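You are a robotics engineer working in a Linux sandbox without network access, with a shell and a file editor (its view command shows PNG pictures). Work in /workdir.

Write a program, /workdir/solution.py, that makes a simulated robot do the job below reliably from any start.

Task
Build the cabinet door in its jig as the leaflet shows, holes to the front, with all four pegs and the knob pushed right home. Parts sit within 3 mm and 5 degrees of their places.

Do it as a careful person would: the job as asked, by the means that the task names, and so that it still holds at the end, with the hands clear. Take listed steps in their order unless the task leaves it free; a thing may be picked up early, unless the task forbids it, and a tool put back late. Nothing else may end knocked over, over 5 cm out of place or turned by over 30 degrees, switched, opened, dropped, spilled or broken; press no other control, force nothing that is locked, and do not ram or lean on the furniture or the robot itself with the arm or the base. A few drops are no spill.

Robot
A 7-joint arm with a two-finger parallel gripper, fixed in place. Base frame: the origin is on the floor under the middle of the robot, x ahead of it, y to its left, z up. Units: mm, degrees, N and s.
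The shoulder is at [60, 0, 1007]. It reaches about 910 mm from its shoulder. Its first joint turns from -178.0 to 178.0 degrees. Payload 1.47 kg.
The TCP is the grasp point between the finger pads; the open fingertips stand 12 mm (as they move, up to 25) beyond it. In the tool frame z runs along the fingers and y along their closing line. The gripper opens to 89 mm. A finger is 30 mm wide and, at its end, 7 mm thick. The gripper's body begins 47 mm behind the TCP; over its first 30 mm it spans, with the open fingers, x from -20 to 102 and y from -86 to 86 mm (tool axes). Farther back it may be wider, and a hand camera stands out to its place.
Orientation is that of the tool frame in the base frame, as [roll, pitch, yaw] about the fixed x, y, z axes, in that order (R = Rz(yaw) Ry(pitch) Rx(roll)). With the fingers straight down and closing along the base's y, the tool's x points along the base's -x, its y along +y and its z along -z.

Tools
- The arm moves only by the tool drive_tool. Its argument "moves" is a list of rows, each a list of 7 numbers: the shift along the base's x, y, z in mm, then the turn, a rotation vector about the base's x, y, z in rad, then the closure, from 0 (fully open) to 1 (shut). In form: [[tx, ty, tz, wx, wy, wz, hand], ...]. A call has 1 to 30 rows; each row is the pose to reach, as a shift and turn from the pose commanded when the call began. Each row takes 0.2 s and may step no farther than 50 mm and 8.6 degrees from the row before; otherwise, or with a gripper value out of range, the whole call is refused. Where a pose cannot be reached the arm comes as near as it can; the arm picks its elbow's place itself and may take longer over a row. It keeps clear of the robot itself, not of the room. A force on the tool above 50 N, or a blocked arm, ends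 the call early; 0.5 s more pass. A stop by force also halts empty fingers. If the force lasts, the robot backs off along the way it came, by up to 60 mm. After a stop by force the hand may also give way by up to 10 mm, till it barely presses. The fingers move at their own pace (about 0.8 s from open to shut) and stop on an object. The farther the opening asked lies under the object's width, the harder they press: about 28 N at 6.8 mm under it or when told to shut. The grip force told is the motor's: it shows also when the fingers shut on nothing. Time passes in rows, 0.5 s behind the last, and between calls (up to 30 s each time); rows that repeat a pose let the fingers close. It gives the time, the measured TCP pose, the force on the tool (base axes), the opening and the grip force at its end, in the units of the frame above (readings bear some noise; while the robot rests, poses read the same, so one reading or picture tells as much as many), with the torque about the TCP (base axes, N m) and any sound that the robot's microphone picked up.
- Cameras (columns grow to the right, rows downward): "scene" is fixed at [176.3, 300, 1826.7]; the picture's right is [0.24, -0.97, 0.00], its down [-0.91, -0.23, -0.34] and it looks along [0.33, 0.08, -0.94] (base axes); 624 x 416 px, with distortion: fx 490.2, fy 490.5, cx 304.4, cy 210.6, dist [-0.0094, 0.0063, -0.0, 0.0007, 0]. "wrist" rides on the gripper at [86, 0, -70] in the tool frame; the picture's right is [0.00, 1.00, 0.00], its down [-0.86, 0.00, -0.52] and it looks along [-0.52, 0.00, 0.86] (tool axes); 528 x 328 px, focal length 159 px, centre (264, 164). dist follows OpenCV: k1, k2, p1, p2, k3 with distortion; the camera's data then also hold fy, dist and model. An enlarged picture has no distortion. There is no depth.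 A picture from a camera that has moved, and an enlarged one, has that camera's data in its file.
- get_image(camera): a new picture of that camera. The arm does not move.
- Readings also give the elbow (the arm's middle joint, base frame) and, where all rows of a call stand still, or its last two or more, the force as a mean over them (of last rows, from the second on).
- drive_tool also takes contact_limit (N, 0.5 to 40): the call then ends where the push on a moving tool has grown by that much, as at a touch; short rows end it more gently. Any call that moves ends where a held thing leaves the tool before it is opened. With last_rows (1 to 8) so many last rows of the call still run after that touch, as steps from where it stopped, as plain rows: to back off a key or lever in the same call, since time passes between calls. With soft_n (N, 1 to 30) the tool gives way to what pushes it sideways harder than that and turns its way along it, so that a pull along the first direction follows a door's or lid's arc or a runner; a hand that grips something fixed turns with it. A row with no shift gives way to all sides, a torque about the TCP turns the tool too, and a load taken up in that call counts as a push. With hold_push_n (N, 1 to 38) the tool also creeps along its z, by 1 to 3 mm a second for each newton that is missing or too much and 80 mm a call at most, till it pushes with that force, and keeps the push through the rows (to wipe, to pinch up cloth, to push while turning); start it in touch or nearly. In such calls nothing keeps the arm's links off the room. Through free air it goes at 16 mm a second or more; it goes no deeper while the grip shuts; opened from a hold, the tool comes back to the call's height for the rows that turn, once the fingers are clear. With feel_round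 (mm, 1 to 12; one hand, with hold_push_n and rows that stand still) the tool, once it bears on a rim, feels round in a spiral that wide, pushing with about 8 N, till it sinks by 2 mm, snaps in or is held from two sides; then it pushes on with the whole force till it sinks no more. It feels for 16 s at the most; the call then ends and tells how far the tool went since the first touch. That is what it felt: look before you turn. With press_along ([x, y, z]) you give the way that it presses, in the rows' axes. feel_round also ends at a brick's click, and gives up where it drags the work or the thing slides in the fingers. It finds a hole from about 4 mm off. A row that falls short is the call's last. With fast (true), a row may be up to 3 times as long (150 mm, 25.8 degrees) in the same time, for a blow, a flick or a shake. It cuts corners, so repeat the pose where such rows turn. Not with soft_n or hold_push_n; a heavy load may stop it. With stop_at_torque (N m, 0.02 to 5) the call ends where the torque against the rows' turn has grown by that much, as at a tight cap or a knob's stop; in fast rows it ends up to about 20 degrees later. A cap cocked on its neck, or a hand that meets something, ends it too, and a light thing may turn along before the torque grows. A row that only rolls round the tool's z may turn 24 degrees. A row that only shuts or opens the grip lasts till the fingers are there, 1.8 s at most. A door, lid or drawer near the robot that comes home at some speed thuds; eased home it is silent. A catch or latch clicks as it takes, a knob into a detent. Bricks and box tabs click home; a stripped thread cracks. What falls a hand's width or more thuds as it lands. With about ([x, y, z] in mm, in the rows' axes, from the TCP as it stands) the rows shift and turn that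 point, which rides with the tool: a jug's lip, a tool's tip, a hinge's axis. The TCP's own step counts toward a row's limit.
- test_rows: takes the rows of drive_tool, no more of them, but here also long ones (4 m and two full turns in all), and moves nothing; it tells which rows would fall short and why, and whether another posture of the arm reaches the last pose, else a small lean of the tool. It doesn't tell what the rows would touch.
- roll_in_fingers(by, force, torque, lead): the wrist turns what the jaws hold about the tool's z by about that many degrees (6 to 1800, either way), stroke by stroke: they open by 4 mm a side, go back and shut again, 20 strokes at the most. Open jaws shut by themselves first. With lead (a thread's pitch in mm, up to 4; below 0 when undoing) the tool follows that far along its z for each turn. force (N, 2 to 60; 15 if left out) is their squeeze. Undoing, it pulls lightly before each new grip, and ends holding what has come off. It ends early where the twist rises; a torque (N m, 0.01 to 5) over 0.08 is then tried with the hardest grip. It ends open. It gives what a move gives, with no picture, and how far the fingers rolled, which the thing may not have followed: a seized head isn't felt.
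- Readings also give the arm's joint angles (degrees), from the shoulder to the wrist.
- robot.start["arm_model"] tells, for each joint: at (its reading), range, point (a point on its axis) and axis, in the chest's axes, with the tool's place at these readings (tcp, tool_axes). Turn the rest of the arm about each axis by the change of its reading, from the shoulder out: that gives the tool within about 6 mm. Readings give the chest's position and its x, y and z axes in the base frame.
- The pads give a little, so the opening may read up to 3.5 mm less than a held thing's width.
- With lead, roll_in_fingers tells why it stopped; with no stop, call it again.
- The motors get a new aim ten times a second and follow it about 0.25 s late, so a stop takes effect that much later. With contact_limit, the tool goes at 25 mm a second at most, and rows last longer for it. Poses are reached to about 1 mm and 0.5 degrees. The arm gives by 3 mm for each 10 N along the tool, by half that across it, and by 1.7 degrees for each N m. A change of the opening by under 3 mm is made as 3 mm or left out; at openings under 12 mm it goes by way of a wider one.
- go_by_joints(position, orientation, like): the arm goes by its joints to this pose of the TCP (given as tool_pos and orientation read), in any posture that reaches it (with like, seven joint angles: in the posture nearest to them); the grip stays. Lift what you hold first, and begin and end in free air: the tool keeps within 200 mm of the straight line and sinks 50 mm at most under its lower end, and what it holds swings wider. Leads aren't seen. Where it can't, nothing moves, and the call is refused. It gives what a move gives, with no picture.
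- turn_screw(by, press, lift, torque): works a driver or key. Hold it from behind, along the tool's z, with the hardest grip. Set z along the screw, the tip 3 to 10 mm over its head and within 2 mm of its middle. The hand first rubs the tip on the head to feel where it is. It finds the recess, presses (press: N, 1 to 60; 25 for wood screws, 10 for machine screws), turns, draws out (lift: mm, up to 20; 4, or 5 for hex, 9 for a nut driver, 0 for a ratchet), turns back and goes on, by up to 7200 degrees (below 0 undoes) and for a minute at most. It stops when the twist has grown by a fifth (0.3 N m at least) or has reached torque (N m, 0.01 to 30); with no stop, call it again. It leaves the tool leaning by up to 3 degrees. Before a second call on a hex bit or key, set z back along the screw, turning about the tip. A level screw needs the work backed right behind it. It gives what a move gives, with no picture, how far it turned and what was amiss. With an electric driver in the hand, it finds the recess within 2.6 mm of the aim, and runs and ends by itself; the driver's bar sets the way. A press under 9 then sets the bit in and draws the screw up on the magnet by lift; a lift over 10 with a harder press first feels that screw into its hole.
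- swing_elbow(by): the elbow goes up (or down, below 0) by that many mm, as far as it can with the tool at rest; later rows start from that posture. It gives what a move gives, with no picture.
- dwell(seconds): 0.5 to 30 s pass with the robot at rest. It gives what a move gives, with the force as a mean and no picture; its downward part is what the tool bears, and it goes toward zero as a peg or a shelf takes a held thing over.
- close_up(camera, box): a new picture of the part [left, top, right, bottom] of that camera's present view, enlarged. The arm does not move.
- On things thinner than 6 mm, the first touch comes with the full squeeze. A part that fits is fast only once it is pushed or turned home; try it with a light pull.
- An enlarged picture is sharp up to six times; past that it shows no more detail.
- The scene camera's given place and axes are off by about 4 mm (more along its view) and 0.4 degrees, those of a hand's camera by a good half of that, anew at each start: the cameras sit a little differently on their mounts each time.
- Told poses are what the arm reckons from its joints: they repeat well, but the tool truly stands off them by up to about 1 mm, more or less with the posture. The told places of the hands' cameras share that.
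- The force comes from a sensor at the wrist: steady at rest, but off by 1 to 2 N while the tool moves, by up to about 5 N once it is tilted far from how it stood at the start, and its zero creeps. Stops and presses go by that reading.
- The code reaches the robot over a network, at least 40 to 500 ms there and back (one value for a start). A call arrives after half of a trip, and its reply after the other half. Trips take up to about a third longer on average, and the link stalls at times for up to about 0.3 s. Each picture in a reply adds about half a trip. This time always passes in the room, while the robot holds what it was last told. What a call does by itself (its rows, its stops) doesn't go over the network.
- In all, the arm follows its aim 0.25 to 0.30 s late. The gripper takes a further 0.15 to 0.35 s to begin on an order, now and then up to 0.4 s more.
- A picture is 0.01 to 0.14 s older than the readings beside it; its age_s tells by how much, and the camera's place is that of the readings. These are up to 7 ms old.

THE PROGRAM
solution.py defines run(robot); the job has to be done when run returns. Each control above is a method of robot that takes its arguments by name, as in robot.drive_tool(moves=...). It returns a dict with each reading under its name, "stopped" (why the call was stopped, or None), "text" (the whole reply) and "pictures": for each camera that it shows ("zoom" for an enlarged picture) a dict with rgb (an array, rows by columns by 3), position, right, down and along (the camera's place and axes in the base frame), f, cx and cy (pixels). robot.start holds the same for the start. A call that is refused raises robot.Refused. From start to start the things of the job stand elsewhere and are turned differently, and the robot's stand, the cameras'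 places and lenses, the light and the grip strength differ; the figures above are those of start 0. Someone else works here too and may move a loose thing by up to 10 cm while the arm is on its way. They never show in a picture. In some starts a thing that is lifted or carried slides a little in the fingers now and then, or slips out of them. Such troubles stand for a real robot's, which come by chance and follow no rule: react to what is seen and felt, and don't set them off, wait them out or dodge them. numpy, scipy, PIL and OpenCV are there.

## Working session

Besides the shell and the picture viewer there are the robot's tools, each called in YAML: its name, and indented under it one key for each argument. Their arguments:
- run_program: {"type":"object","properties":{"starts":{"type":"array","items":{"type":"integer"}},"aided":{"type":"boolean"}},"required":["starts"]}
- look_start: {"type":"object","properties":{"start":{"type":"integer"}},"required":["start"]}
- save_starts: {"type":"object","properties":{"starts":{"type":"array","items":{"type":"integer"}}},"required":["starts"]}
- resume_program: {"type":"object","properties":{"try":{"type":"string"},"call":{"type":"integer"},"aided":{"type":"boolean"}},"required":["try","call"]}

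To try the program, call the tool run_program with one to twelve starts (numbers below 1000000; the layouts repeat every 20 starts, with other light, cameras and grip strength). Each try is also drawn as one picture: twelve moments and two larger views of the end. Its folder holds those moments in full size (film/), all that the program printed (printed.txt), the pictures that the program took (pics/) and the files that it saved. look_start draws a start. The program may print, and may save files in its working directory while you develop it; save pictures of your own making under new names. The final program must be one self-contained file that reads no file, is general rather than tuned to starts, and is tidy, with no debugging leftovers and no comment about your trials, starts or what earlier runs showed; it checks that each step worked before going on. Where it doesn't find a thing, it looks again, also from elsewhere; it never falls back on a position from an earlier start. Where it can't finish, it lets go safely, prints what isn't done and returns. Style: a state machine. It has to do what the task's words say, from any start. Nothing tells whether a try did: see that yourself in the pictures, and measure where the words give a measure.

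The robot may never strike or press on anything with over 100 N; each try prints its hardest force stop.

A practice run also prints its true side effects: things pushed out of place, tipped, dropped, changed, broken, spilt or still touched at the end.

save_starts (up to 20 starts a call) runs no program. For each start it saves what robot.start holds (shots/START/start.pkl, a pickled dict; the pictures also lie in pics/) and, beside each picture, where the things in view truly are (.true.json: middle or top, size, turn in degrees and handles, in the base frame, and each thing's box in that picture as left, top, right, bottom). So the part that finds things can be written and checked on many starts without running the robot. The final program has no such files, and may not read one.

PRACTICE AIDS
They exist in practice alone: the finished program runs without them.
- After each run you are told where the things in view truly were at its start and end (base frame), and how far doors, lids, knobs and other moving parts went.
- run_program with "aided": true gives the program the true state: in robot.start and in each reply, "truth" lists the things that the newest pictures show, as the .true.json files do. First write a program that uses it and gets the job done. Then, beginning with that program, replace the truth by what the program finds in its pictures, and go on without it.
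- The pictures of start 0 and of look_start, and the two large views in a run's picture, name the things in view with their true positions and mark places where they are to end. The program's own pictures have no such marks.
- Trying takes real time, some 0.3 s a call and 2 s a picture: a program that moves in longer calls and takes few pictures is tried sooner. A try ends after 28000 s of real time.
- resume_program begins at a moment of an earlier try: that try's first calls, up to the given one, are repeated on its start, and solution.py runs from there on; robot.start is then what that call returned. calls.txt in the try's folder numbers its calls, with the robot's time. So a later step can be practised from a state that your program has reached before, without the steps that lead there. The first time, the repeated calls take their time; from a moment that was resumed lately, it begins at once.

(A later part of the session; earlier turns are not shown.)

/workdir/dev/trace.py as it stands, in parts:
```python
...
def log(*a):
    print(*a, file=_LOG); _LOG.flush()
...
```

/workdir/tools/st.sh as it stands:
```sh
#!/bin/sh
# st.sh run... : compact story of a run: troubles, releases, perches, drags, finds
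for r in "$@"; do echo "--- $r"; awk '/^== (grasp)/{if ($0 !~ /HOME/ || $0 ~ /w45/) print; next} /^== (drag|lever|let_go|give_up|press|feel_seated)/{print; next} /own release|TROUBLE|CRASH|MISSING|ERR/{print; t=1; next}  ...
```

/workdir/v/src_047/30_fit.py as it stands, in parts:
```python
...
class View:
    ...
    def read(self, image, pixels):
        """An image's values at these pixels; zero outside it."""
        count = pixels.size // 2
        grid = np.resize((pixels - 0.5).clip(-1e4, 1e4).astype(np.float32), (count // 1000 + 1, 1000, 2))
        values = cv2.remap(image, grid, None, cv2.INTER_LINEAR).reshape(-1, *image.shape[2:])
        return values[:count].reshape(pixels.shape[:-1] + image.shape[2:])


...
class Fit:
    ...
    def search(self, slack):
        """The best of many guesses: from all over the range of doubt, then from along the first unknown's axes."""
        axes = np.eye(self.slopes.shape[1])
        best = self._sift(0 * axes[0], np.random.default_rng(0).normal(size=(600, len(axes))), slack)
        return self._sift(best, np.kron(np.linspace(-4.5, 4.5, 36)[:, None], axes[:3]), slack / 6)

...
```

run_program:
  starts: [380,381,382,386,390,392,394,396,397]
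  aided: true

```text
start 380: the program ran to its end; ended at 840 s after 475 calls; force stops 0; side effects: none; picture: runs/047_start380/film.png
truly, at the start (base frame, mm): hinge stile middle [404.0, 416.0, 762.0], turned -43.0 degrees; knob stile middle [344.0, 390.0, 762.0], turned -48.0 degrees; end rail middle [212.0, 559.0, 829.0], turned -45.0 degrees; middle rail middle [269.0, 615.0, 829.0], turned -45.0 degrees; end rail middle [325.0, 672.0, 829.0], turned 135.0 degrees; door panel middle [636.0, 269.0, 808.0], turned -45.0 degrees; door panel middle [686.0, 318.0, 808.0], turned -45.0 degrees; square peg middle [527.0, 244.0, 766.0], turned -45.0 degrees; square peg middle [550.0, 215.0, 766.0], turned -43.0 degrees; square peg middle [583.0, 187.0, 766.0], turned -45.0 degrees; square peg middle [607.0, 159.0, 766.0], turned -42.0 degrees; wooden knob middle [649.0, 122.0, 772.0], turned -45.0 degrees
truly, at the end (base frame, mm): hinge stile middle [484.0, 484.0, 802.0], turned -45.0 degrees; knob stile middle [484.0, 485.0, 957.0], turned -45.0 degrees; end rail middle [394.0, 575.0, 880.0], turned -45.0 degrees; middle rail middle [484.0, 484.0, 880.0], turned -45.0 degrees; end rail middle [574.0, 394.0, 880.0], turned 135.0 degrees; door panel middle [438.0, 530.0, 879.0], turned 135.0 degrees; door panel middle [529.0, 439.0, 879.0], turned -45.0 degrees; square peg middle [386.0, 567.0, 950.0], turned -45.0 degrees; square peg middle [567.0, 387.0, 810.0], turned -45.0 degrees; square peg middle [567.0, 387.0, 950.0], turned -45.0 degrees; square peg middle [386.0, 567.0, 810.0], turned -45.0 degrees; wooden knob middle [521.0, 422.0, 961.0], turned -37.0 degrees
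carry: the part has left the fingers
The door is built.

start 381: the program ran to its end; ended at 681 s after 427 calls; force stops 0; side effects: none; picture: runs/047_start381/film.png
truly, at the start (base frame, mm): hinge stile middle [439.0, 244.0, 762.0], turned -46.0 degrees; knob stile middle [407.0, 179.0, 762.0], turned -46.0 degrees; end rail middle [247.0, 382.0, 829.0], turned -45.0 degrees; middle rail middle [304.0, 438.0, 829.0], turned -45.0 degrees; end rail middle [361.0, 495.0, 829.0], turned 135.0 degrees; door panel middle [672.0, 92.0, 808.0], turned -45.0 degrees; door panel middle [721.0, 142.0, 808.0], turned -45.0 degrees; square peg middle [561.0, 69.0, 766.0], turned -40.0 degrees; square peg middle [590.0, 39.0, 766.0], turned -45.0 degrees; square peg middle [619.0, 11.0, 766.0], turned -45.0 degrees; square peg middle [647.0, -18.0, 766.0], turned -45.0 degrees; wooden knob middle [739.0, -82.0, 760.0], turned -42.0 degrees
truly, at the end (base frame, mm): hinge stile middle [519.0, 307.0, 802.0], turned -45.0 degrees; knob stile middle [519.0, 308.0, 957.0], turned -45.0 degrees; end rail middle [429.0, 398.0, 880.0], turned -45.0 degrees; middle rail middle [519.0, 307.0, 880.0], turned -45.0 degrees; end rail middle [609.0, 217.0, 880.0], turned 135.0 degrees; door panel middle [474.0, 353.0, 879.0], turned -45.0 degrees; door panel middle [565.0, 262.0, 879.0], turned -45.0 degrees; square peg middle [602.0, 210.0, 950.0], turned -45.0 degrees; square peg middle [422.0, 390.0, 810.0], turned 135.0 degrees; square peg middle [602.0, 210.0, 810.0], turned -45.0 degrees; square peg middle [421.0, 390.0, 950.0], turned -45.0 degrees; wooden knob middle [556.0, 245.0, 961.0], turned -45.0 degrees
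The door is built.

start 382: the program ran to its end; ended at 870 s after 453 calls; force stops 0; side effects: none; picture: runs/047_start382/film.png
truly, at the start (base frame, mm): hinge stile middle [379.0, 268.0, 762.0], turned -47.0 degrees; knob stile middle [296.0, 252.0, 762.0], turned -46.0 degrees; end rail middle [141.0, 417.0, 829.0], turned -45.0 degrees; middle rail middle [198.0, 474.0, 829.0], turned -45.0 degrees; end rail middle [254.0, 530.0, 829.0], turned 135.0 degrees; door panel middle [566.0, 127.0, 808.0], turned -45.0 degrees; door panel middle [615.0, 177.0, 808.0], turned -45.0 degrees; square peg middle [462.0, 100.0, 766.0], turned -52.0 degrees; square peg middle [489.0, 69.0, 766.0], turned -40.0 degrees; square peg middle [517.0, 37.0, 766.0], turned -40.0 degrees; square peg middle [541.0, 23.0, 766.0], turned -47.0 degrees; wooden knob middle [614.0, -63.0, 760.0], turned -64.0 degrees
truly, at the end (base frame, mm): hinge stile middle [413.0, 343.0, 802.0], turned -45.0 degrees; knob stile middle [413.0, 343.0, 957.0], turned -45.0 degrees; end rail middle [323.0, 433.0, 880.0], turned -45.0 degrees; middle rail middle [413.0, 343.0, 880.0], turned -45.0 degrees; end rail middle [503.0, 253.0, 880.0], turned 135.0 degrees; door panel middle [368.0, 388.0, 879.0], turned -45.0 degrees; door panel middle [458.0, 298.0, 879.0], turned -45.0 degrees; square peg middle [496.0, 246.0, 950.0], turned -45.0 degrees; square peg middle [315.0, 426.0, 950.0], turned -45.0 degrees; square peg middle [495.0, 246.0, 810.0], turned -45.0 degrees; square peg middle [315.0, 426.0, 810.0], turned 135.0 degrees; wooden knob middle [450.0, 281.0, 961.0], turned 135.0 degrees
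carry: the part has left the fingers
The door is built.

start 386: the program ran to its end; ended at 788 s after 412 calls; force stops 0; side effects: none; picture: runs/047_start386/film.png
truly, at the start (base frame, mm): hinge stile middle [328.0, 322.0, 762.0], turned -43.0 degrees; knob stile middle [258.0, 271.0, 762.0], turned -58.0 degrees; end rail middle [106.0, 453.0, 829.0], turned -45.0 degrees; middle rail middle [163.0, 509.0, 829.0], turned -45.0 degrees; end rail middle [219.0, 566.0, 829.0], turned 135.0 degrees; door panel middle [530.0, 163.0, 808.0], turned -45.0 degrees; door panel middle [580.0, 212.0, 808.0], turned -45.0 degrees; square peg middle [428.0, 136.0, 766.0], turned -53.0 degrees; square peg middle [452.0, 104.0, 766.0], turned -44.0 degrees; square peg middle [488.0, 75.0, 766.0], turned -44.0 degrees; square peg middle [506.0, 53.0, 766.0], turned -45.0 degrees; wooden knob middle [538.0, -22.0, 751.0], turned -176.0 degrees
truly, at the end (base frame, mm): hinge stile middle [378.0, 378.0, 802.0], turned -45.0 degrees; knob stile middle [378.0, 378.0, 957.0], turned -45.0 degrees; end rail middle [288.0, 468.0, 880.0], turned -45.0 degrees; middle rail middle [378.0, 378.0, 880.0], turned -45.0 degrees; end rail middle [468.0, 288.0, 880.0], turned 135.0 degrees; door panel middle [333.0, 423.0, 879.0], turned -45.0 degrees; door panel middle [423.0, 333.0, 879.0], turned -45.0 degrees; square peg middle [461.0, 280.0, 950.0], turned -45.0 degrees; square peg middle [280.0, 460.0, 810.0], turned 135.0 degrees; square peg middle [280.0, 460.0, 950.0], turned 135.0 degrees; square peg middle [460.0, 280.0, 810.0], turned -45.0 degrees; wooden knob middle [415.0, 316.0, 961.0], turned 135.0 degrees
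The door is built.

start 390: the program ran to its end; ended at 786 s after 416 calls; force stops 0; side effects: none; picture: runs/047_start390/film.png
truly, at the start (base frame, mm): hinge stile middle [519.0, 43.0, 762.0], turned -90.0 degrees; knob stile middle [422.0, 65.0, 762.0], turned -92.0 degrees; end rail middle [445.0, 295.0, 829.0], turned -90.0 degrees; middle rail middle [525.0, 295.0, 829.0], turned -90.0 degrees; end rail middle [605.0, 295.0, 829.0], turned 90.0 degrees; door panel middle [540.0, -210.0, 808.0], turned -90.0 degrees; door panel middle [610.0, -210.0, 808.0], turned -90.0 degrees; square peg middle [444.0, -139.0, 766.0], turned -90.0 degrees; square peg middle [447.0, -175.0, 766.0], turned -94.0 degrees; square peg middle [444.0, -211.0, 766.0], turned -99.0 degrees; square peg middle [441.0, -281.0, 766.0], turned -91.0 degrees; wooden knob middle [439.0, -394.0, 751.0], turned 8.0 degrees
truly, at the end (base frame, mm): hinge stile middle [585.0, 50.0, 802.0], turned -90.0 degrees; knob stile middle [585.0, 50.0, 957.0], turned -90.0 degrees; end rail middle [585.0, 178.0, 880.0], turned -90.0 degrees; middle rail middle [585.0, 50.0, 880.0], turned -90.0 degrees; end rail middle [585.0, -78.0, 880.0], turned 90.0 degrees; door panel middle [585.0, 113.0, 879.0], turned -90.0 degrees; door panel middle [584.0, -15.0, 879.0], turned -90.0 degrees; square peg middle [574.0, -77.0, 810.0], turned -90.0 degrees; square peg middle [574.0, 178.0, 810.0], turned 90.0 degrees; square peg middle [574.0, 178.0, 950.0], turned -90.0 degrees; square peg middle [574.0, -78.0, 950.0], turned -90.0 degrees; wooden knob middle [567.0, -20.0, 961.0], turned -90.0 degrees
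The door is built.

start 392: the program ran to its end; ended at 706 s after 416 calls; force stops 0; side effects: none; picture: runs/047_start392/film.png
truly, at the start (base frame, mm): hinge stile middle [531.0, 331.0, 762.0], turned -41.0 degrees; knob stile middle [463.0, 247.0, 762.0], turned -48.0 degrees; end rail middle [318.0, 453.0, 829.0], turned -45.0 degrees; middle rail middle [375.0, 509.0, 829.0], turned -45.0 degrees; end rail middle [431.0, 566.0, 829.0], turned 135.0 degrees; door panel middle [742.0, 163.0, 808.0], turned -45.0 degrees; door panel middle [792.0, 212.0, 808.0], turned -45.0 degrees; square peg middle [630.0, 138.0, 766.0], turned -48.0 degrees; square peg middle [661.0, 110.0, 766.0], turned -45.0 degrees; square peg middle [692.0, 77.0, 766.0], turned -51.0 degrees; square peg middle [720.0, 53.0, 766.0], turned -44.0 degrees; wooden knob middle [818.0, -41.0, 751.0], turned 37.0 degrees
truly, at the end (base frame, mm): hinge stile middle [590.0, 378.0, 802.0], turned -45.0 degrees; knob stile middle [591.0, 378.0, 957.0], turned -45.0 degrees; end rail middle [500.0, 468.0, 880.0], turned -45.0 degrees; middle rail middle [591.0, 378.0, 880.0], turned -45.0 degrees; end rail middle [681.0, 287.0, 880.0], turned 135.0 degrees; door panel middle [546.0, 422.0, 879.0], turned -45.0 degrees; door panel middle [635.0, 333.0, 879.0], turned -45.0 degrees; square peg middle [493.0, 460.0, 810.0], turned -45.0 degrees; square peg middle [673.0, 280.0, 810.0], turned -45.0 degrees; square peg middle [493.0, 460.0, 950.0], turned -45.0 degrees; square peg middle [674.0, 280.0, 950.0], turned -45.0 degrees; wooden knob middle [628.0, 315.0, 961.0], turned 139.0 degrees
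The door is built.

start 394: the program ran to its end; ended at 1142 s after 610 calls; force stops 0; side effects: shk knob on the floor; picture: runs/047_start394/film.png
truly, at the start (base frame, mm): hinge stile middle [522.0, 332.0, 762.0], turned -40.0 degrees; knob stile middle [491.0, 266.0, 762.0], turned -42.0 degrees; end rail middle [318.0, 453.0, 829.0], turned -45.0 degrees; middle rail middle [375.0, 509.0, 829.0], turned -45.0 degrees; end rail middle [431.0, 566.0, 829.0], turned 135.0 degrees; door panel middle [742.0, 163.0, 808.0], turned -45.0 degrees; door panel middle [792.0, 212.0, 808.0], turned -45.0 degrees; square peg middle [633.0, 138.0, 766.0], turned -45.0 degrees; square peg middle [649.0, 116.0, 766.0], turned -45.0 degrees; square peg middle [689.0, 81.0, 766.0], turned -45.0 degrees; square peg middle [708.0, 61.0, 766.0], turned -45.0 degrees; wooden knob middle [788.0, -9.0, 751.0], turned 180.0 degrees
truly, at the end (base frame, mm): hinge stile middle [590.0, 378.0, 802.0], turned -45.0 degrees; knob stile middle [591.0, 378.0, 957.0], turned -45.0 degrees; end rail middle [500.0, 468.0, 880.0], turned -45.0 degrees; middle rail middle [590.0, 378.0, 880.0], turned -45.0 degrees; end rail middle [681.0, 288.0, 880.0], turned 135.0 degrees; door panel middle [546.0, 422.0, 879.0], turned -45.0 degrees; door panel middle [636.0, 333.0, 879.0], turned -45.0 degrees; square peg middle [673.0, 280.0, 810.0], turned -45.0 degrees; square peg middle [493.0, 461.0, 810.0], turned -45.0 degrees; square peg middle [493.0, 460.0, 950.0], turned -44.0 degrees; square peg middle [674.0, 280.0, 950.0], turned -45.0 degrees; wooden knob middle [467.0, -49.0, 20.0], turned 75.0 degrees
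carry: the hinge stile is not seen in the fingers
carry: the part has left the fingers
grasp: the part has left the fingers
carry: the part has left the fingers
Not done: knob

start 396: the program ran to its end; ended at 1067 s after 561 calls; force stops 0; side effects: none; picture: runs/047_start396/film.png
truly, at the start (base frame, mm): hinge stile middle [414.0, 409.0, 762.0], turned -48.0 degrees; knob stile middle [339.0, 367.0, 762.0], turned -47.0 degrees; end rail middle [212.0, 559.0, 829.0], turned -45.0 degrees; middle rail middle [269.0, 615.0, 829.0], turned -45.0 degrees; end rail middle [325.0, 672.0, 829.0], turned 135.0 degrees; door panel middle [636.0, 269.0, 808.0], turned -45.0 degrees; door panel middle [686.0, 318.0, 808.0], turned -45.0 degrees; square peg middle [519.0, 246.0, 766.0], turned -48.0 degrees; square peg middle [543.0, 225.0, 766.0], turned -46.0 degrees; square peg middle [576.0, 194.0, 766.0], turned -41.0 degrees; square peg middle [612.0, 159.0, 766.0], turned -45.0 degrees; wooden knob middle [683.0, 85.0, 751.0], turned -176.0 degrees
truly, at the end (base frame, mm): hinge stile middle [484.0, 485.0, 802.0], turned -45.0 degrees; knob stile middle [483.0, 485.0, 957.0], turned -45.0 degrees; end rail middle [393.0, 575.0, 880.0], turned -45.0 degrees; middle rail middle [483.0, 485.0, 880.0], turned -45.0 degrees; end rail middle [573.0, 395.0, 880.0], turned 135.0 degrees; door panel middle [438.0, 530.0, 879.0], turned 135.0 degrees; door panel middle [528.0, 439.0, 879.0], turned -45.0 degrees; square peg middle [566.0, 387.0, 950.0], turned -45.0 degrees; square peg middle [386.0, 567.0, 810.0], turned -45.0 degrees; square peg middle [566.0, 387.0, 810.0], turned -45.0 degrees; square peg middle [385.0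, 567.0, 950.0], turned -45.0 degrees; wooden knob middle [520.0, 423.0, 961.0], turned -45.0 degrees
fit: the part has left the fingers
carry: the part has left the fingers
The door is built.

start 397: the program ran to its end; ended at 827 s after 438 calls; force stops 0; side effects: none; picture: runs/047_start397/film.png
truly, at the start (base frame, mm): hinge stile middle [412.0, 447.0, 762.0], turned -50.0 degrees; knob stile middle [387.0, 373.0, 762.0], turned -52.0 degrees; end rail middle [212.0, 559.0, 829.0], turned -45.0 degrees; middle rail middle [269.0, 615.0, 829.0], turned -45.0 degrees; end rail middle [325.0, 672.0, 829.0], turned 135.0 degrees; door panel middle [636.0, 269.0, 808.0], turned -45.0 degrees; door panel middle [686.0, 318.0, 808.0], turned -45.0 degrees; square peg middle [530.0, 240.0, 766.0], turned -54.0 degrees; square peg middle [555.0, 216.0, 766.0], turned -45.0 degrees; square peg middle [583.0, 187.0, 766.0], turned -45.0 degrees; square peg middle [610.0, 160.0, 766.0], turned -60.0 degrees; wooden knob middle [660.0, 82.0, 751.0], turned -2.0 degrees
truly, at the end (base frame, mm): hinge stile middle [484.0, 485.0, 802.0], turned -45.0 degrees; knob stile middle [483.0, 485.0, 957.0], turned -45.0 degrees; end rail middle [393.0, 575.0, 880.0], turned -45.0 degrees; middle rail middle [483.0, 485.0, 880.0], turned -45.0 degrees; end rail middle [574.0, 395.0, 880.0], turned 135.0 degrees; door panel middle [438.0, 530.0, 879.0], turned 135.0 degrees; door panel middle [528.0, 439.0, 879.0], turned -45.0 degrees; square peg middle [566.0, 387.0, 810.0], turned -45.0 degrees; square peg middle [386.0, 567.0, 810.0], turned 135.0 degrees; square peg middle [385.0, 568.0, 950.0], turned -45.0 degrees; square peg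 middle [566.0, 388.0, 950.0], turned -45.0 degrees; wooden knob middle [520.0, 423.0, 961.0], turned -45.0 degrees
The door is built.
```

```bash
cd /workdir; sh tools/st.sh 047_start394 047_start396 047_start380 047_start382| cut -c1-160 | head -60; n=$(grep -n "== approach knob cpu" runs/047_start394/log.txt | head -1 | cut -d: -f1); sed -n "$n,+60p" runs/047_start394/log.txt | sed 's/  */ /g' | cut -c1-170
```

```text
--- 047_start394
 M003 sight 0.26 HINGE_STILE at [-16.1 -49.9 104.8] d [-16.1 -0.1 -5.6] [0.1 -55.5 0.1] ERR [-12.2 40.5 75.8] host [0. -0.2 0.2 0.1 -0. -0.] proud 42.
!! TROUBLE the hinge stile is not seen in the fingers
!! TROUBLE the part has left the fingers
 found END_RAIL 0.38 [-245. -140. 89. 0. -0. 0.] err [0.4 -0.4 0.5]
 found HINGE_STILE 0.62 [-6. -109. 10. 90. 3. 3.] err [0.3 0.1 0.9]
 found KNOB 0.33 [414. -134. 11. 18. -26. 162.] err [0.3 -0.2 -0.2]
== drag hinge stile cpu 100 
 TRUE hinge stile [-7.5 -96.8 9.] y5 t180
 found END_RAIL 0.39 [-245. -140. 90. 0. 0. 0.] err [0.4 -0.5 0.6]
 found HINGE_STILE 0.59 [-7. -97. 10. 90. 4. 4.] err [0.8 0.2 0.6]
 found KNOB 0.34 [414. -134. 11. -3. -22. 162.] err [0.3 -0.1 0.1]
== grasp hinge stile cpu 138 grip w45 c35 gap 55 [0. 0. -1.] perch
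!! TROUBLE the part has left the fingers
 found END_RAIL 0.37 [-245. -140. 90. 0. 0. 0.] err [0.4 -0.4 0.6]
 found HINGE_STILE 0.60 [-6. -98. 10. 90. 5. 5.] err [0.9 0.4 0.6]
 found KNOB 0.35 [414. -134. 11. 39. -29. 160.] err [0.4 -0.1 -0.1]
== grasp hinge stile cpu 176 grip w45 c35 gap 55 [0. 0. -1.] perch
 TRUE knob stile [9.5 -150.5 23.] y3 t90
== grasp right rail cpu 186 grip w45 c15 gap 61 [-0. 0.31 -0.95] HOME
 M032 confirm True 56/ 40 24/ 19 0/ 25/ 24 32/ 21 61/ 40 16/ 11 25/ 23 PANEL at [259.9 24.6 70.8] d [-0.3 -0.4 1.4] [0.2 -0.2 0.2] ERR [0.1 -0.2 2.8]
 TRUE door panel [259.8 22. 68.] y-0 t93
 M034 sight 0.77 PANEL at [64.1 0.2 293.5] d [0.4 -0.3 -0.2] [0. -0. -0.] ERR [0.8 -0.6 2.5] host [0.2 -0.4 1.6 -0.2 0. -0.1] proud 152.4
 TRUE door panel [64. 0.1 291.] y-0 t90
 M053 sight 0.68 PEG at [127.2 -80.6 209.] d [-0.4 3.7 0.1] [1.5 0. -0.1] ERR [-0.4 2.7 -0.] host [0.4 0.5 0.4 0.4 -0. 0.] proud 68.2
 TRUE square peg [128.3 -37.4 210.] y-0 t90
 M054 sight 0.65 PEG at [127.6 -34.1 209.6] d [-0.2 -0.1 -0.2] [0. 0. 0.] ERR [-0.7 3.3 -0.4] host [0.3 0.3 0.5 0.2 0. -0.] proud 22.1
 TRUE square peg [129.7 -37.4 211.] y-0 t90
== grasp knob cpu 234 grip w28 c20 gap 33 [0.44 -0.19 -0.88] perch
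!! TROUBLE the part has left the fingers
 TRUE wooden knob [231.5 -386.7 -718.] y124 t135
 M060 stock 0  MISSING ['KNOB']
 M061 stock 0  MISSING ['KNOB']
 M062 stock 0  MISSING ['KNOB']
 M063 stock 0  MISSING ['KNOB']
 M064 stock 0  MISSING ['KNOB']
== give_up knob cpu 287 
== let_go knob cpu 287 
--- 047_start396
!! TROUBLE the part has left the fingers
 TRUE hinge stile [-0.5 -73.8 9.] y0 t0
== feel_seated hinge stile cpu 43 
 found END_RAIL 0.35 [-245. -140. 89. 0. -0. 0.] err [-0.1 0.1 0.3]
 found HINGE_STILE 0.68 [-1. -74. 10. -89. 0. 0.] err [0. 0. 0.9]
 found KNOB 0.40 [423. -142. 11. -147. 15. 57.] err [-0.2 -0.2 -0.2]
== drag hinge stile cpu 91 
 found END_RAIL 0.36 [-245. -140. 89. -0. -0. 0.] err [-0. 0.1 0.4]
 found HINGE_STILE 0.56 [1. -98. 10. -89. 6. -6.] err [0.7 0.6 0.7]
 found KNOB 0.38 [423. -142. 11. -4. -23. 161.] err [-0.3 -0.2 -0.2]
== grasp hinge stile cpu 128 grip w45 c29 gap 61 [-0. 0. -1.] perch
== grasp right rail cpu 139 grip w45 c15 gap 61 [-0. 0.31 -0.95] HOME
 M033 sight 0.55 PANEL at [63. 0.1 142.2] d [-0.1 -0.3 2.] [0.1 -0.1 0.1] ERR [-0. 0.3 3.2] host [-0.5 0.1 0.2 -0. -0. -0.] proud 2.5
 TRUE knob stile [-19.6 -186.2 23.] y-2 t90
!! TROUBLE the part has left the fingers
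 found PEG 0.50 [-6. -75. 4. -1. -2. -179.] err [-0.2 0.5 -0.4]
 found KNOB 0.37 [423. -142. 11. -4. -23. 161.] err [-0.4 -0.2 -0.2]
 TRUE square peg [225.1 -142.2 26.] y-2 t90
== grasp upper right peg cpu 226 grip w8 c40 gap 24 [-0.01 0.31 -0.95] perch
--- 047_start380
== grasp right rail cpu 41 grip w45 c15 gap 61 [-0. 0.31 -0.95] HOME
== approach knob cpu 230 
 #486 t906 drive n2 [-0. -0. 25.] r0 -> [ 58.4 -48. 307.8] F [1 0 0] gap 24.1 
 #487 t909 drive n10 [ 328.7 -46.5 -170.7] r48 -> [387.3 -93.1 139. ] F [-1 -1 1] gap 24.1 
 #488 t911 drive n4 [ -0. -0.1 -50.3] r0 -> [388. -94.5 87.4] F [-1 -1 0] gap 24.1 
 M056 confirm True 62/ 61 KNOB at [ 412.6 -134.4 11.6] d [-1. 0.1 0.7] [ 0.6 -0.2 1. ] err [-0.6 -0. 0.6]
== grasp knob cpu 234 grip w28 c20 gap 33 [ 0.44 -0.19 -0.88] perch
 #490 t914 drive n1 [0. 0. 0.] r0 -> [387.9 -94.4 87.4] F [-1 -1 1] gap 33.1 
 #491 t915 drive n1 [-2.3 -3.1 -0.4] r1 -> [385.5 -97.6 87. ] F [-1 -1 0] gap 33.1 
 #492 t918 drive n3 [ 26.4 -11.3 -52.7] r0 {'contact_limit': 8.0} -> [ 411.3 -108.7 34. ] F [-1 -1 1] gap 33.1 
 #493 t920 drive n6 [ 0. -0. -6.] r0 {'contact_limit': 4.0} -> [ 411.1 -108.5 32.5] F [-1 -1 2] gap 32.8 stopped in row 6: touch 
 #494 t921 drive n1 [ 0. -0. 1.] r0 -> [ 412. -108.5 33.1] F [-1 -1 1] gap 33.1 
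 #495 t922 drive n1 [0. 0. 0.] r0 -> [ 412. -108.5 33.1] F [-1 -1 0] gap 28.1 
 #496 t924 drive n2 [ 0. -0. 35.] r0 {'contact_limit': 38.0} -> [ 411.1 -108.4 67.9] F [-1 -1 0] gap 28.1 
 TRUE wooden knob [ 411.8 -134.3 46. ] y-135 t73
== carry knob cpu 234 
 #497 t926 drive n2 [ 0. -0. 25.] r0 -> [ 411.6 -109.4 93.2] F [-1 -1 1] gap 28.1 
 TRUE wooden knob [ 412.5 -135.1 71. ] y-135 t73
 #498 t929 drive n15 [-60.6 -5. 5.7] r103 -> [ 351.8 -114.3 98.5] F [-1 -1 0] gap 28.1 
 TRUE wooden knob [ 378.6 -120.9 79. ] y62 t84
 #499 t933 drive n15 [-59.6 -5.4 5.9] r104 -> [ 291.2 -119.3 105. ] F [0 0 0] gap 28.1 
 TRUE wooden knob [291.6 -94.7 81. ] y141 t73
 #500 t935 drive n7 [-190.6 -14.4 177.8] r0 -> [ 100.1 -133.6 283.2] F [0 0 0] gap 28.1 
 TRUE wooden knob [ 100. -109.5 259. ] y142 t73
 #501 t939 drive n15 [ 0.1 0. -220.1] r0 -> [ 101.2 -132.8 63. ] F [0 0 0] gap 28.1 
 TRUE wooden knob [ 100.7 -108.8 38. ] y142 t73
 TRUE wooden knob [ 101.4 -109.5 38. ] y142 t73
 M057 sight 0.64 KNOB at [ 101.1 -109.5 38.3] d [ 0.3 -0.3 -0.2] [-0.1 -0.1 -0.2] err [-0.3 0.1 0.3] host [-0.1 0.5 -0. 0.5 0. -0. ] proud 28.1
== fit knob cpu 235 
 #504 t941 drive n1 [ -0.4 0.2 -21. ] r1 {'contact_limit': 6.0} -> [ 100.7 -133.1 41. ] F [0 0 0] gap 28.1 
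 TRUE wooden knob [ 100.7 -108.8 17. ] y143 t73
 M058 sight 0.61 KNOB at [ 100.9 -109. 16.8] d [0.3 0.7 0.4] [ 0.1 -0. -0.1] err [ 0.2 -0.2 -0.2] host [-0.1 0.7 -0. 0.6 0. -0. ] proud 6.9
 #507 t943 drive n1 [-0.3 -0.5 0. ] r0 {'contact_limit': 6.0} -> [ 100.6 -133.1 41.4] F [0 0 0] gap 28.1 
 #508 t945 drive n6 [-0. 0. -8.1] r0 {'contact_limit': 5.0} -> [ 100.4 -133.4 35.7] F [0 0 0] gap 28.1 stopped in row 6: touch 
 TRUE wooden knob [ 100.7 -108.8 11. ] y142 t73
== release knob cpu 235 
 #509 t946 drive n1 [0. 0. 0.] r0 -> [ 100.4 -133.4 35.7] F [0 0 0] gap 44.3 
 TRUE wooden knob [ 96.5 -108.8 11. ] y156 t73
 #510 t948 drive n5 [ 0.1 -1.1 60. ] r0 -> [ 99.7 -135.3 95.9] F [0 0 0] gap 44.3 
== approach knob cpu 235 
 #511 t949 drive n5 [ 0. 0. 125.] r0 -> [ 100.3 -135. 220.5] F [0 0 0] gap 44.3 
 #512 t953 drive n13 [ -1.1 11.4 -68.1] r90 -> [ 99.1 -123.5 152.5] F [0 0 0] gap 44.3 
 #513 t956 drive n13 [ 1.3 0.9 -65.8] r90 -> [ 100.4 -122.1 86.3] F [0 0 0] gap 44.3 
 M059 confirm True 60/ 61 KNOB at [ 96.3 -109.1 11.5] d [-3.7 0.4 0.3] [ 0.2 0.3 -7.3] err [-0.2 -0.2 0.5]
== grasp knob cpu 236 grip w28 c4 gap 44 [-0.01 0. -1. ] HOME
 #515 t957 drive n1 [0. 0. 0.] r0 -> [ 100.6 -122.4 86.7] F [0 0 0] gap 44.3 
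 #516 t958 drive n2 [-5.2 -0.2 0.6] r7 -> [ 95.3 -121.9 87.2] F [0 0 0] gap 44.3 
 #517 t961 drive n3 [ -0.3 0.2 -60. ] r0 {'contact_limit': 8.0} -> [ 94.4 -122.6 26.9] F [0 0 0] gap 44.3 
 #518 t963 drive n1 [0. 0. 0.] r0 -> [ 94.3 -122.7 26.9] F [0 0 0] gap 27.7 
 #519 t965 drive n2 [-0. -0. 35.] r0 {'contact_limit': 38.0} -> [ 95.2 -122.4 62.4] F [0 0 0] gap 27.7 
 TRUE wooden knob [ 96.5 -108.8 46. ] y156 t73
== carry knob cpu 236 
 #520 t966 drive n1 [ 0. 0. 25.] r0 -> [ 94.5 -122.8 86.4] F [ 0 -1 0] gap 27.7 
 TRUE wooden knob [ 95.8 -109.5 71. ] y156 t73
 #521 t968 drive n4 [-24.8 17.8 145.7] r19 -> [ 69.7 -104.8 233.2] F [0 0 0] gap 0.0 heard: thud / stopped in row 4: the held thing left the tool; the commanded pose is n
 TRUE wooden knob [ 53.3 -214.2 25. ] y166 t100
!! TROUBLE the part has left the fingers
== trace_slip knob cpu 236 
 #522 t969 drive n1 [0. 0. 0.] r0 -> [ 69.6 -104.9 233.2] F [1 0 0] gap 13.0 heard: thud 
 TRUE wooden knob [ 231.5 -386.7 -718. ] y124 t135
 #523 t972 drive n3 [ 0.1 -15. 47.7] r0 {'contact_limit': 25.0} -> [ 69.7 -120. 280.4] F [1 0 0] gap 13.0 
 TRUE wooden knob [ 214.5 -389.6 -720. ] y120 t180
```

```bash
cd /workdir && cat tools/drops.py | head -30; cat > /tmp/k.py <<'E'
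import re,glob,numpy as np
tot=0
for f in sorted(glob.glob('runs/0*/log.txt')):
    if f<'runs/019': continue
    L=open(f).read().split('\n'); st=''
    if any(l.startswith('== grasp knob cpu') for l in L): tot+=1
    for i,l in enumerate(L):
        if l.startswith('== '): st=l
        if ('TROUBLE the part has left' in l or 'own release' in l) and ' knob cpu' in st:
            pos=[re.search(r'-> \[([^\]]*)\]',x).group(1) for x in L[max(0,i-8):i] if '-> [' in x][-2:]
            tr=[re.sub(' +',' ',x.split('knob')[1]) for x in L[i-4:i+30] if 'TRUE wooden knob' in x]
            print(f[5:17],'OWN' if 'own' in l else '',st.split()[1],[np.array(p.split(),float).round().astype(int).tolist() for p in pos],'|'.join(tr[:4]))
print(tot)
E
python3 /tmp/k.py | cut -c1-230
```

```text
import glob,re
n=0;carries={}
for f in sorted(glob.glob('runs/0*/log.txt')):
    L=open(f).read().splitlines(); 
    if any('own release' in l for l in L): continue
    st='';k=0;t0=0
    for i,l in enumerate(L):
        if l.startswith('== '): st=' '.join(l.split('cpu')[0].split()[1:])
        if l.startswith('== grasp'): p=st.split()[-1]; carries[p]=carries.get(p,0)+1
        m=re.match(r'   #(\d+) t(\d+).*-> \[([^\]]*)\]',l)
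        if m and 'left the tool' in l: print(f.split('/')[1],st,m.group(3).split())
    n+=1
print(n,carries)
026_start100  carry [[365, -148, 93], [366, -148, 119]]  [ 372.8 -140.1 67. ] y0 t0| [ 472.6 -147.7 25. ] y168 t178| [ 471.1 -147.7 21. ] y168 t180| [ 471.9 -148.4 56. ] y168 t180
026_start100  carry [[31, -107, 235], [44, -108, 236]]  [ 20. -111.7 210. ] y-39 t52| [-369.8 -454.5 -640. ] y-26 t103| [-561. -746.9 -719. ] y31 t179
026_start116  carry [[429, -120, 90], [381, -121, 93]]  [ 422.3 -142.4 69. ] y-133 t73| [ 372.1 -308.6 -407. ] y177 t96| [ 246.2 -539.1 -729. ] y132 t73
026_start117  carry [[0, -127, 91], [4, -126, 99]]  [ 0.1 -109.5 71. ] y31 t73| [ 32.6 -238.2 -7. ] y53 t27| [ 156.4 -408.6 -729. ] y-51 t73
028_start141  carry [[100, -118, 105], [101, -116, 60]]  [ 100. -111. 93.] y177 t99| [ 103.4 -168.3 11. ] y-171 t73| [ 103.4 -168.3 47. ] y-171 t73| [ 103.4 -168.3 171. ] y-171 t73
029_start157  fit [[100, -148, 91], [100, -146, 70]]  [ 99.9 -124.2 72. ] y30 t73| [ 50.4 -95.9 11. ] y-71 t73| [ 46.9 -68.3 11. ] y49 t73| [ 46.9 -68.3 11. ] y48 t73
034_start270  carry [[290, -112, 91], [70, -105, 232]]  [290.6 -94.4 80. ] y-2 t90| [ 17.1 -439.8 -430. ] y-12 t142| [ -80. -373.9 -718. ] y98 t146
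037_start304  carry [[290, -113, 91], [152, -108, 180]]  [289. -94.7 79. ] y180 t90| [ 216.9 -111.5 14. ] y-177 t87| [ 215.4 -111.5 14. ] y-177 t87| [ 216.1 -110.8 49. ] y-177 t87
038_start313  carry [[283, -103, 93], [286, -106, 93]]  [ 271.1 -107.7 77. ] y-94 t70| [210.3 -94.9 22. ] y-0 t179| [210.3 -94.9 21. ] y-0 t180| [210.3 -94.9 55. ] y-0 t180
039_start322 OWN grasp [[434, -157, 60], [435, -157, 103]]  [ 428.7 -144.8 56. ] y-19 t180| [ 430.1 -144.8 98. ] y-19 t180| [398.8 6.5 12. ] y28 t71| [398.8 6.5 11. ] y27 t73
039_start325 OWN grasp [[451, -151, 61], [257, -127, 160]]  [ 440.1 -158.8 46. ] y-175 t73| [ 245.6 -118.7 145. ] y123 t73| [283. -84. 17.] y-83 t99| [307.8 -97.4 11. ] y-52 t73
047_start382  carry [[97, -110, 232], [97, -110, 69]]  [ 103.4 -110.3 214. ] y81 t99| [ 48.2 -110.3 14. ] y95 t87| [ 55.3 -110.3 11. ] y109 t73| [ 55.3 -110.3 11. ] y108 t73
047_start394  carry [[94, -123, 86], [70, -105, 233]]  [ 95.8 -109.5 71. ] y156 t73| [ 53.3 -214.2 25. ] y166 t100| [ 231.5 -386.7 -718. ] y124 t135| [ 214.5 -389.6 -720. ] y120 t180
95
```

```bash
cd /workdir && grep -n "KNOB" src/25_kit.py src/37_leaflet.py | cut -c1-200; sed -n '1,144p' src/37_leaflet.py
```

```text
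src/25_kit.py:10:KNOB_HOLE = np.array([70.0, 0.0, 4.5])
src/25_kit.py:61:KNOB_STILE = stile_shape(-1, [loop(ring(4.6, FACE, 12) + KNOB_HOLE)])
src/25_kit.py:62:STILES = (HINGE_STILE, KNOB_STILE)
src/25_kit.py:69:KNOB = Shape([turned((8.2, -20.5), (14, -16.5), (14, -7.5), (7.3, -3.5)), turned((7.3, -3.5), (7.3, 4.5)),
src/25_kit.py:77:    KNOB_STILE: [([x, FACE, -HOLE_Z], -Y, X) for x in (-RAIL_X, RAIL_X)] + [(KNOB_HOLE + FACE * Y, -Y, X)]
src/37_leaflet.py:68:KNOB_LEAN = 17.6        # how far the stem of a lying knob points down
src/37_leaflet.py:122:             for depth in (12.5, 10, 7.5) for aside in (-2, -9, -12) for tilt in (0, 9, KNOB_LEAN, 30, 45)]
src/37_leaflet.py:123:    return Kind(KNOB, turns(Y, 24), [turn(X, -KNOB_LEAN), turn(X, 90)], grips, fan(ALONG_X, 28, [[0, -12, 0]]),
src/37_leaflet.py:124:                [yawed([turn(X, -KNOB_LEAN), turn(X, 9)], 4)], grip_at([0, -20.5, 0], downward(0, 30), 0, 0, -15),
src/37_leaflet.py:137:            Step('knob stile', stiles(KNOB_STILE, 28), shift(0, 0, 217.5)),
# ---------------------------------------------------------------------------
# The parts' kinds, and the leaflet's steps
# ---------------------------------------------------------------------------

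@dataclass(eq=False)
class Grip:
    pose: np.ndarray        # the tool's pose on the part
    width: float
    cost: float = 0.0
    depth: float = 0.0      # how far the part reaches in between the fingers
    skew: float = 0.0       # how far it lies askew in them while they are open

    def tip(self):
        """How the part tips in the shut fingers as it is lifted."""
        pivot = self.pose @ shift(z=fingertip(self.width) - self.depth / 2)
        return pivot @ turn(X, self.skew) @ inv(pivot)


@dataclass(eq=False)
class Kind:
    shape: Shape
    symmetries: list        # turns that leave it as it is
    rests: list             # turns in which it lies still
    grips: list             # grips in which it can be fitted
    handles: list           # grips in which it can only be moved
    perches: list           # groups of turns in which to set it down for a new grip, the best first
    head: Grip              # where the shut fingers press it home
    mouth: float            # how far from its seat it has to enter an opening
    plug: bool = False      # it is a tight fit and goes in from the front, not from above


@dataclass(eq=False)
class Step:
    name: str
    kind: Kind
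    seat: np.ndarray        # the part's pose on the jig
    part: Thing = None      # the part that sits there
    done: bool = False      # it was seen to be right home


def grip_at(point, attitude, width, depth, aside=0.0, cost=0.0):
    """The grip that has a point `depth` behind the fingertips and `aside` from their middle."""
    return Grip(shift(*point) @ attitude @ shift(-aside, 0, depth - fingertip(width)), width, cost, depth)


def fan(axes, width, points, tilts=range(0, 360, 18), cost=0.0):
    """Grips that close along the x of `axes`, from several directions, with more or less of the pads."""
    pads = [(12, 0), (7, 0), (2.5, 0)] + [(depth, aside * side) for side in SIDES for depth, aside in
                                         ((1.5, 3), (7, 7), (4, 7), (7, 12), (3, 12), (1.5, 14))]
    attitudes = [axes @ downward(yaw, tilt) for yaw in (0, 180) for tilt in tilts]
    return [grip_at(point, attitude, width, depth, aside, cost + 10 * rank + 60 / min(depth, 16 - abs(aside)))
            for rank, point in enumerate(points) for attitude in attitudes for depth, aside in pads]


def turns(axis, count):
    return [turn(axis, 360 * k / count) for k in range(count)]


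def yawed(attitudes, count=2):
    return [yaw @ attitude for attitude in attitudes for yaw in turns(Z, count)]


UPRIGHT = np.eye(4)
HALF_TURNS = [UPRIGHT, turn(Z, 180), turn(X, 180), turn(Y, 180)]
ALONG_X, ALONG_Y, ALONG_Z = UPRIGHT, turn(Z, 90), turn(Y, 90)
SLANTS = np.array([18, 36, 54])     # tilts that lower the camera
KNOB_LEAN = 17.6        # how far the stem of a lying knob points down


def top_grips(top, places, depths):
    return [grip_at([x, 0, top], downward(yaw), 19, depth, cost=abs(x) / 3 + 200 / depth - 200 / depths[0])
            for depth in depths for yaw in (-90, 90) for x in places]


def stiles(shape, mouth):
    along = [[x, 0, 0] for x in (0, 35, -35, 65, -65)]
    wide = fan(ALONG_Z, 45, along, cost=20)
    handles = fan(ALONG_Y, 19, along) + fan(ALONG_Y, 19, [[0, 0, z] for z in (12, -12, 20.5, -20.5)]) + wide
    perches = [yawed([UPRIGHT]), yawed([turn(X, 90), turn(X, -90)])]
    return Kind(shape, [UPRIGHT], turns(X, 4), top_grips(22.5, (0, 18, -18), (38, 22, 11)) + wide, handles, perches,
                grip_at([0, 0, 22.5], downward(), 0, 0), mouth)


def rails(shape, symmetries):
    grips = top_grips(55, [0], (32, 22, 11))
    for tilts, cost in ((SLANTS, 10), (-SLANTS, 22)):
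        grips += fan(ALONG_Y, 19, [[0, 0, 40]], tilts, cost) + fan(ALONG_X, 45, [[0, 0, 35], [0, 0, 10]], tilts, cost)
    points = [[0, 0, 0], [0, 0, 35]]
    on_edge = [turn(Y, 90), turn(Y, -90)]
    rests, perches = [turn(X, 90), *on_edge, UPRIGHT], [yawed([turn(Z, 90) @ turn(X, 90), *on_edge])]
    return Kind(shape, symmetries, rests, grips, fan(ALONG_X, 45, points) + fan(ALONG_Y, 19, points), perches,
                grip_at([0, 0, 83], downward(), 0, 0), 28)


def panels():
    grips = [grip_at([x, 0, z], downward(yaw, tilt), 6, 12, cost=(x ** 2 + (z - 28) ** 2) / 40 + abs(tilt) / 5)
             for x in (0, 11, -11, 28, -28) for z in (18, 28, 38, 50)
             for tilt in range(-40, 41, 8) for yaw in (-90, 90)]
    for grip in grips:      # the camera should see one of the panel's side edges
        grip.cost += np.clip(68 - abs(apply(grip.pose, LENS)[0]), 0, 15)
    rims = [(x, 62.5, tilt) for x in (0, 32) for tilt in (-25, 0, 25)]
    rims += [(45, 59, tilt) for tilt in (25, 45, 65)] + [(48, z, tilt) for z in (45, 30, 10) for tilt in (60, 90, 120)]
    handles = grips + [replace(grip_at([x, 0, z], downward(90 * side, tilt * side), 6, depth),
                               cost=400 / depth + skew ** 2 / 40, skew=skew)
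                       for x, z, tilt in rims for side in SIDES for depth in (24, 15, 10)
                       for skew in (0, 20, -20, 35, -35, 48, -48)]
    return Kind(PANEL, HALF_TURNS, [turn(X, 90), turn(Y, 90), UPRIGHT], grips, handles, [],
                grip_at([0, 0, 62.5], downward(), 0, 0), 146)


def pegs():
    symmetries = [end @ roll for end in turns(Z, 2) for roll in turns(Y, 4)]
    grips = [grip_at([0, -1, z], downward(0, 25), 8, 0, -15, 3 * (z + 2)) for z in np.arange(-2, 3.6, 0.5)]
    handles = fan(ALONG_X, 8, [[0, 0, 0], [0, 9, 0]]) + fan(ALONG_Y, 34, [[0, 0, 0]], (-18, 0, 18), 30)
    return Kind(PEG, symmetries, [UPRIGHT], grips, handles, [],
                grip_at([0, -17, -1], downward(0, 30), 0, 0, -15), 15, plug=True)


def knobs():
    grips = [grip_at([0, -12, 0], downward(0, tilt), 28, depth, aside, abs(tilt - 15) / 3 + 2 * (12 - depth - aside))
             for depth in (12.5, 10, 7.5) for aside in (-2, -9, -12) for tilt in (0, 9, KNOB_LEAN, 30, 45)]
    return Kind(KNOB, turns(Y, 24), [turn(X, -KNOB_LEAN), turn(X, 90)], grips, fan(ALONG_X, 28, [[0, -12, 0]]),
                [yawed([turn(X, -KNOB_LEAN), turn(X, 9)], 4)], grip_at([0, -20.5, 0], downward(0, 30), 0, 0, -15),
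                12, plug=True)


def leaflet():
    """The steps, in their order."""
    end_rail, panel, peg = rails(END_RAIL, turns(X, 2)), panels(), pegs()
    return [Step('hinge stile', stiles(HINGE_STILE, 40), shift(0, 0, 62.5)),
            Step('left rail', end_rail, shift(-RAIL_X, 0, 140)),
            Step('middle rail', rails(MIDDLE_RAIL, HALF_TURNS), shift(0, 0, 140)),
            Step('right rail', end_rail, shift(RAIL_X, 0, 140) @ turn(Z, 180)),
            Step('left panel', panel, shift(-PANEL_X, 0, 139.5)),
            Step('right panel', panel, shift(PANEL_X, 0, 139.5)),
            Step('knob stile', stiles(KNOB_STILE, 28), shift(0, 0, 217.5)),
            Step('lower left peg', peg, shift(-RAIL_X, -11.5, 70)),
            Step('lower right peg', peg, shift(RAIL_X, -11.5, 70)),
            Step('upper left peg', peg, shift(-RAIL_X, -11.5, 210)),
            Step('upper right peg', peg, shift(RAIL_X, -11.5, 210)),
            Step('knob', knobs(), shift(70, -18, 222))]
```

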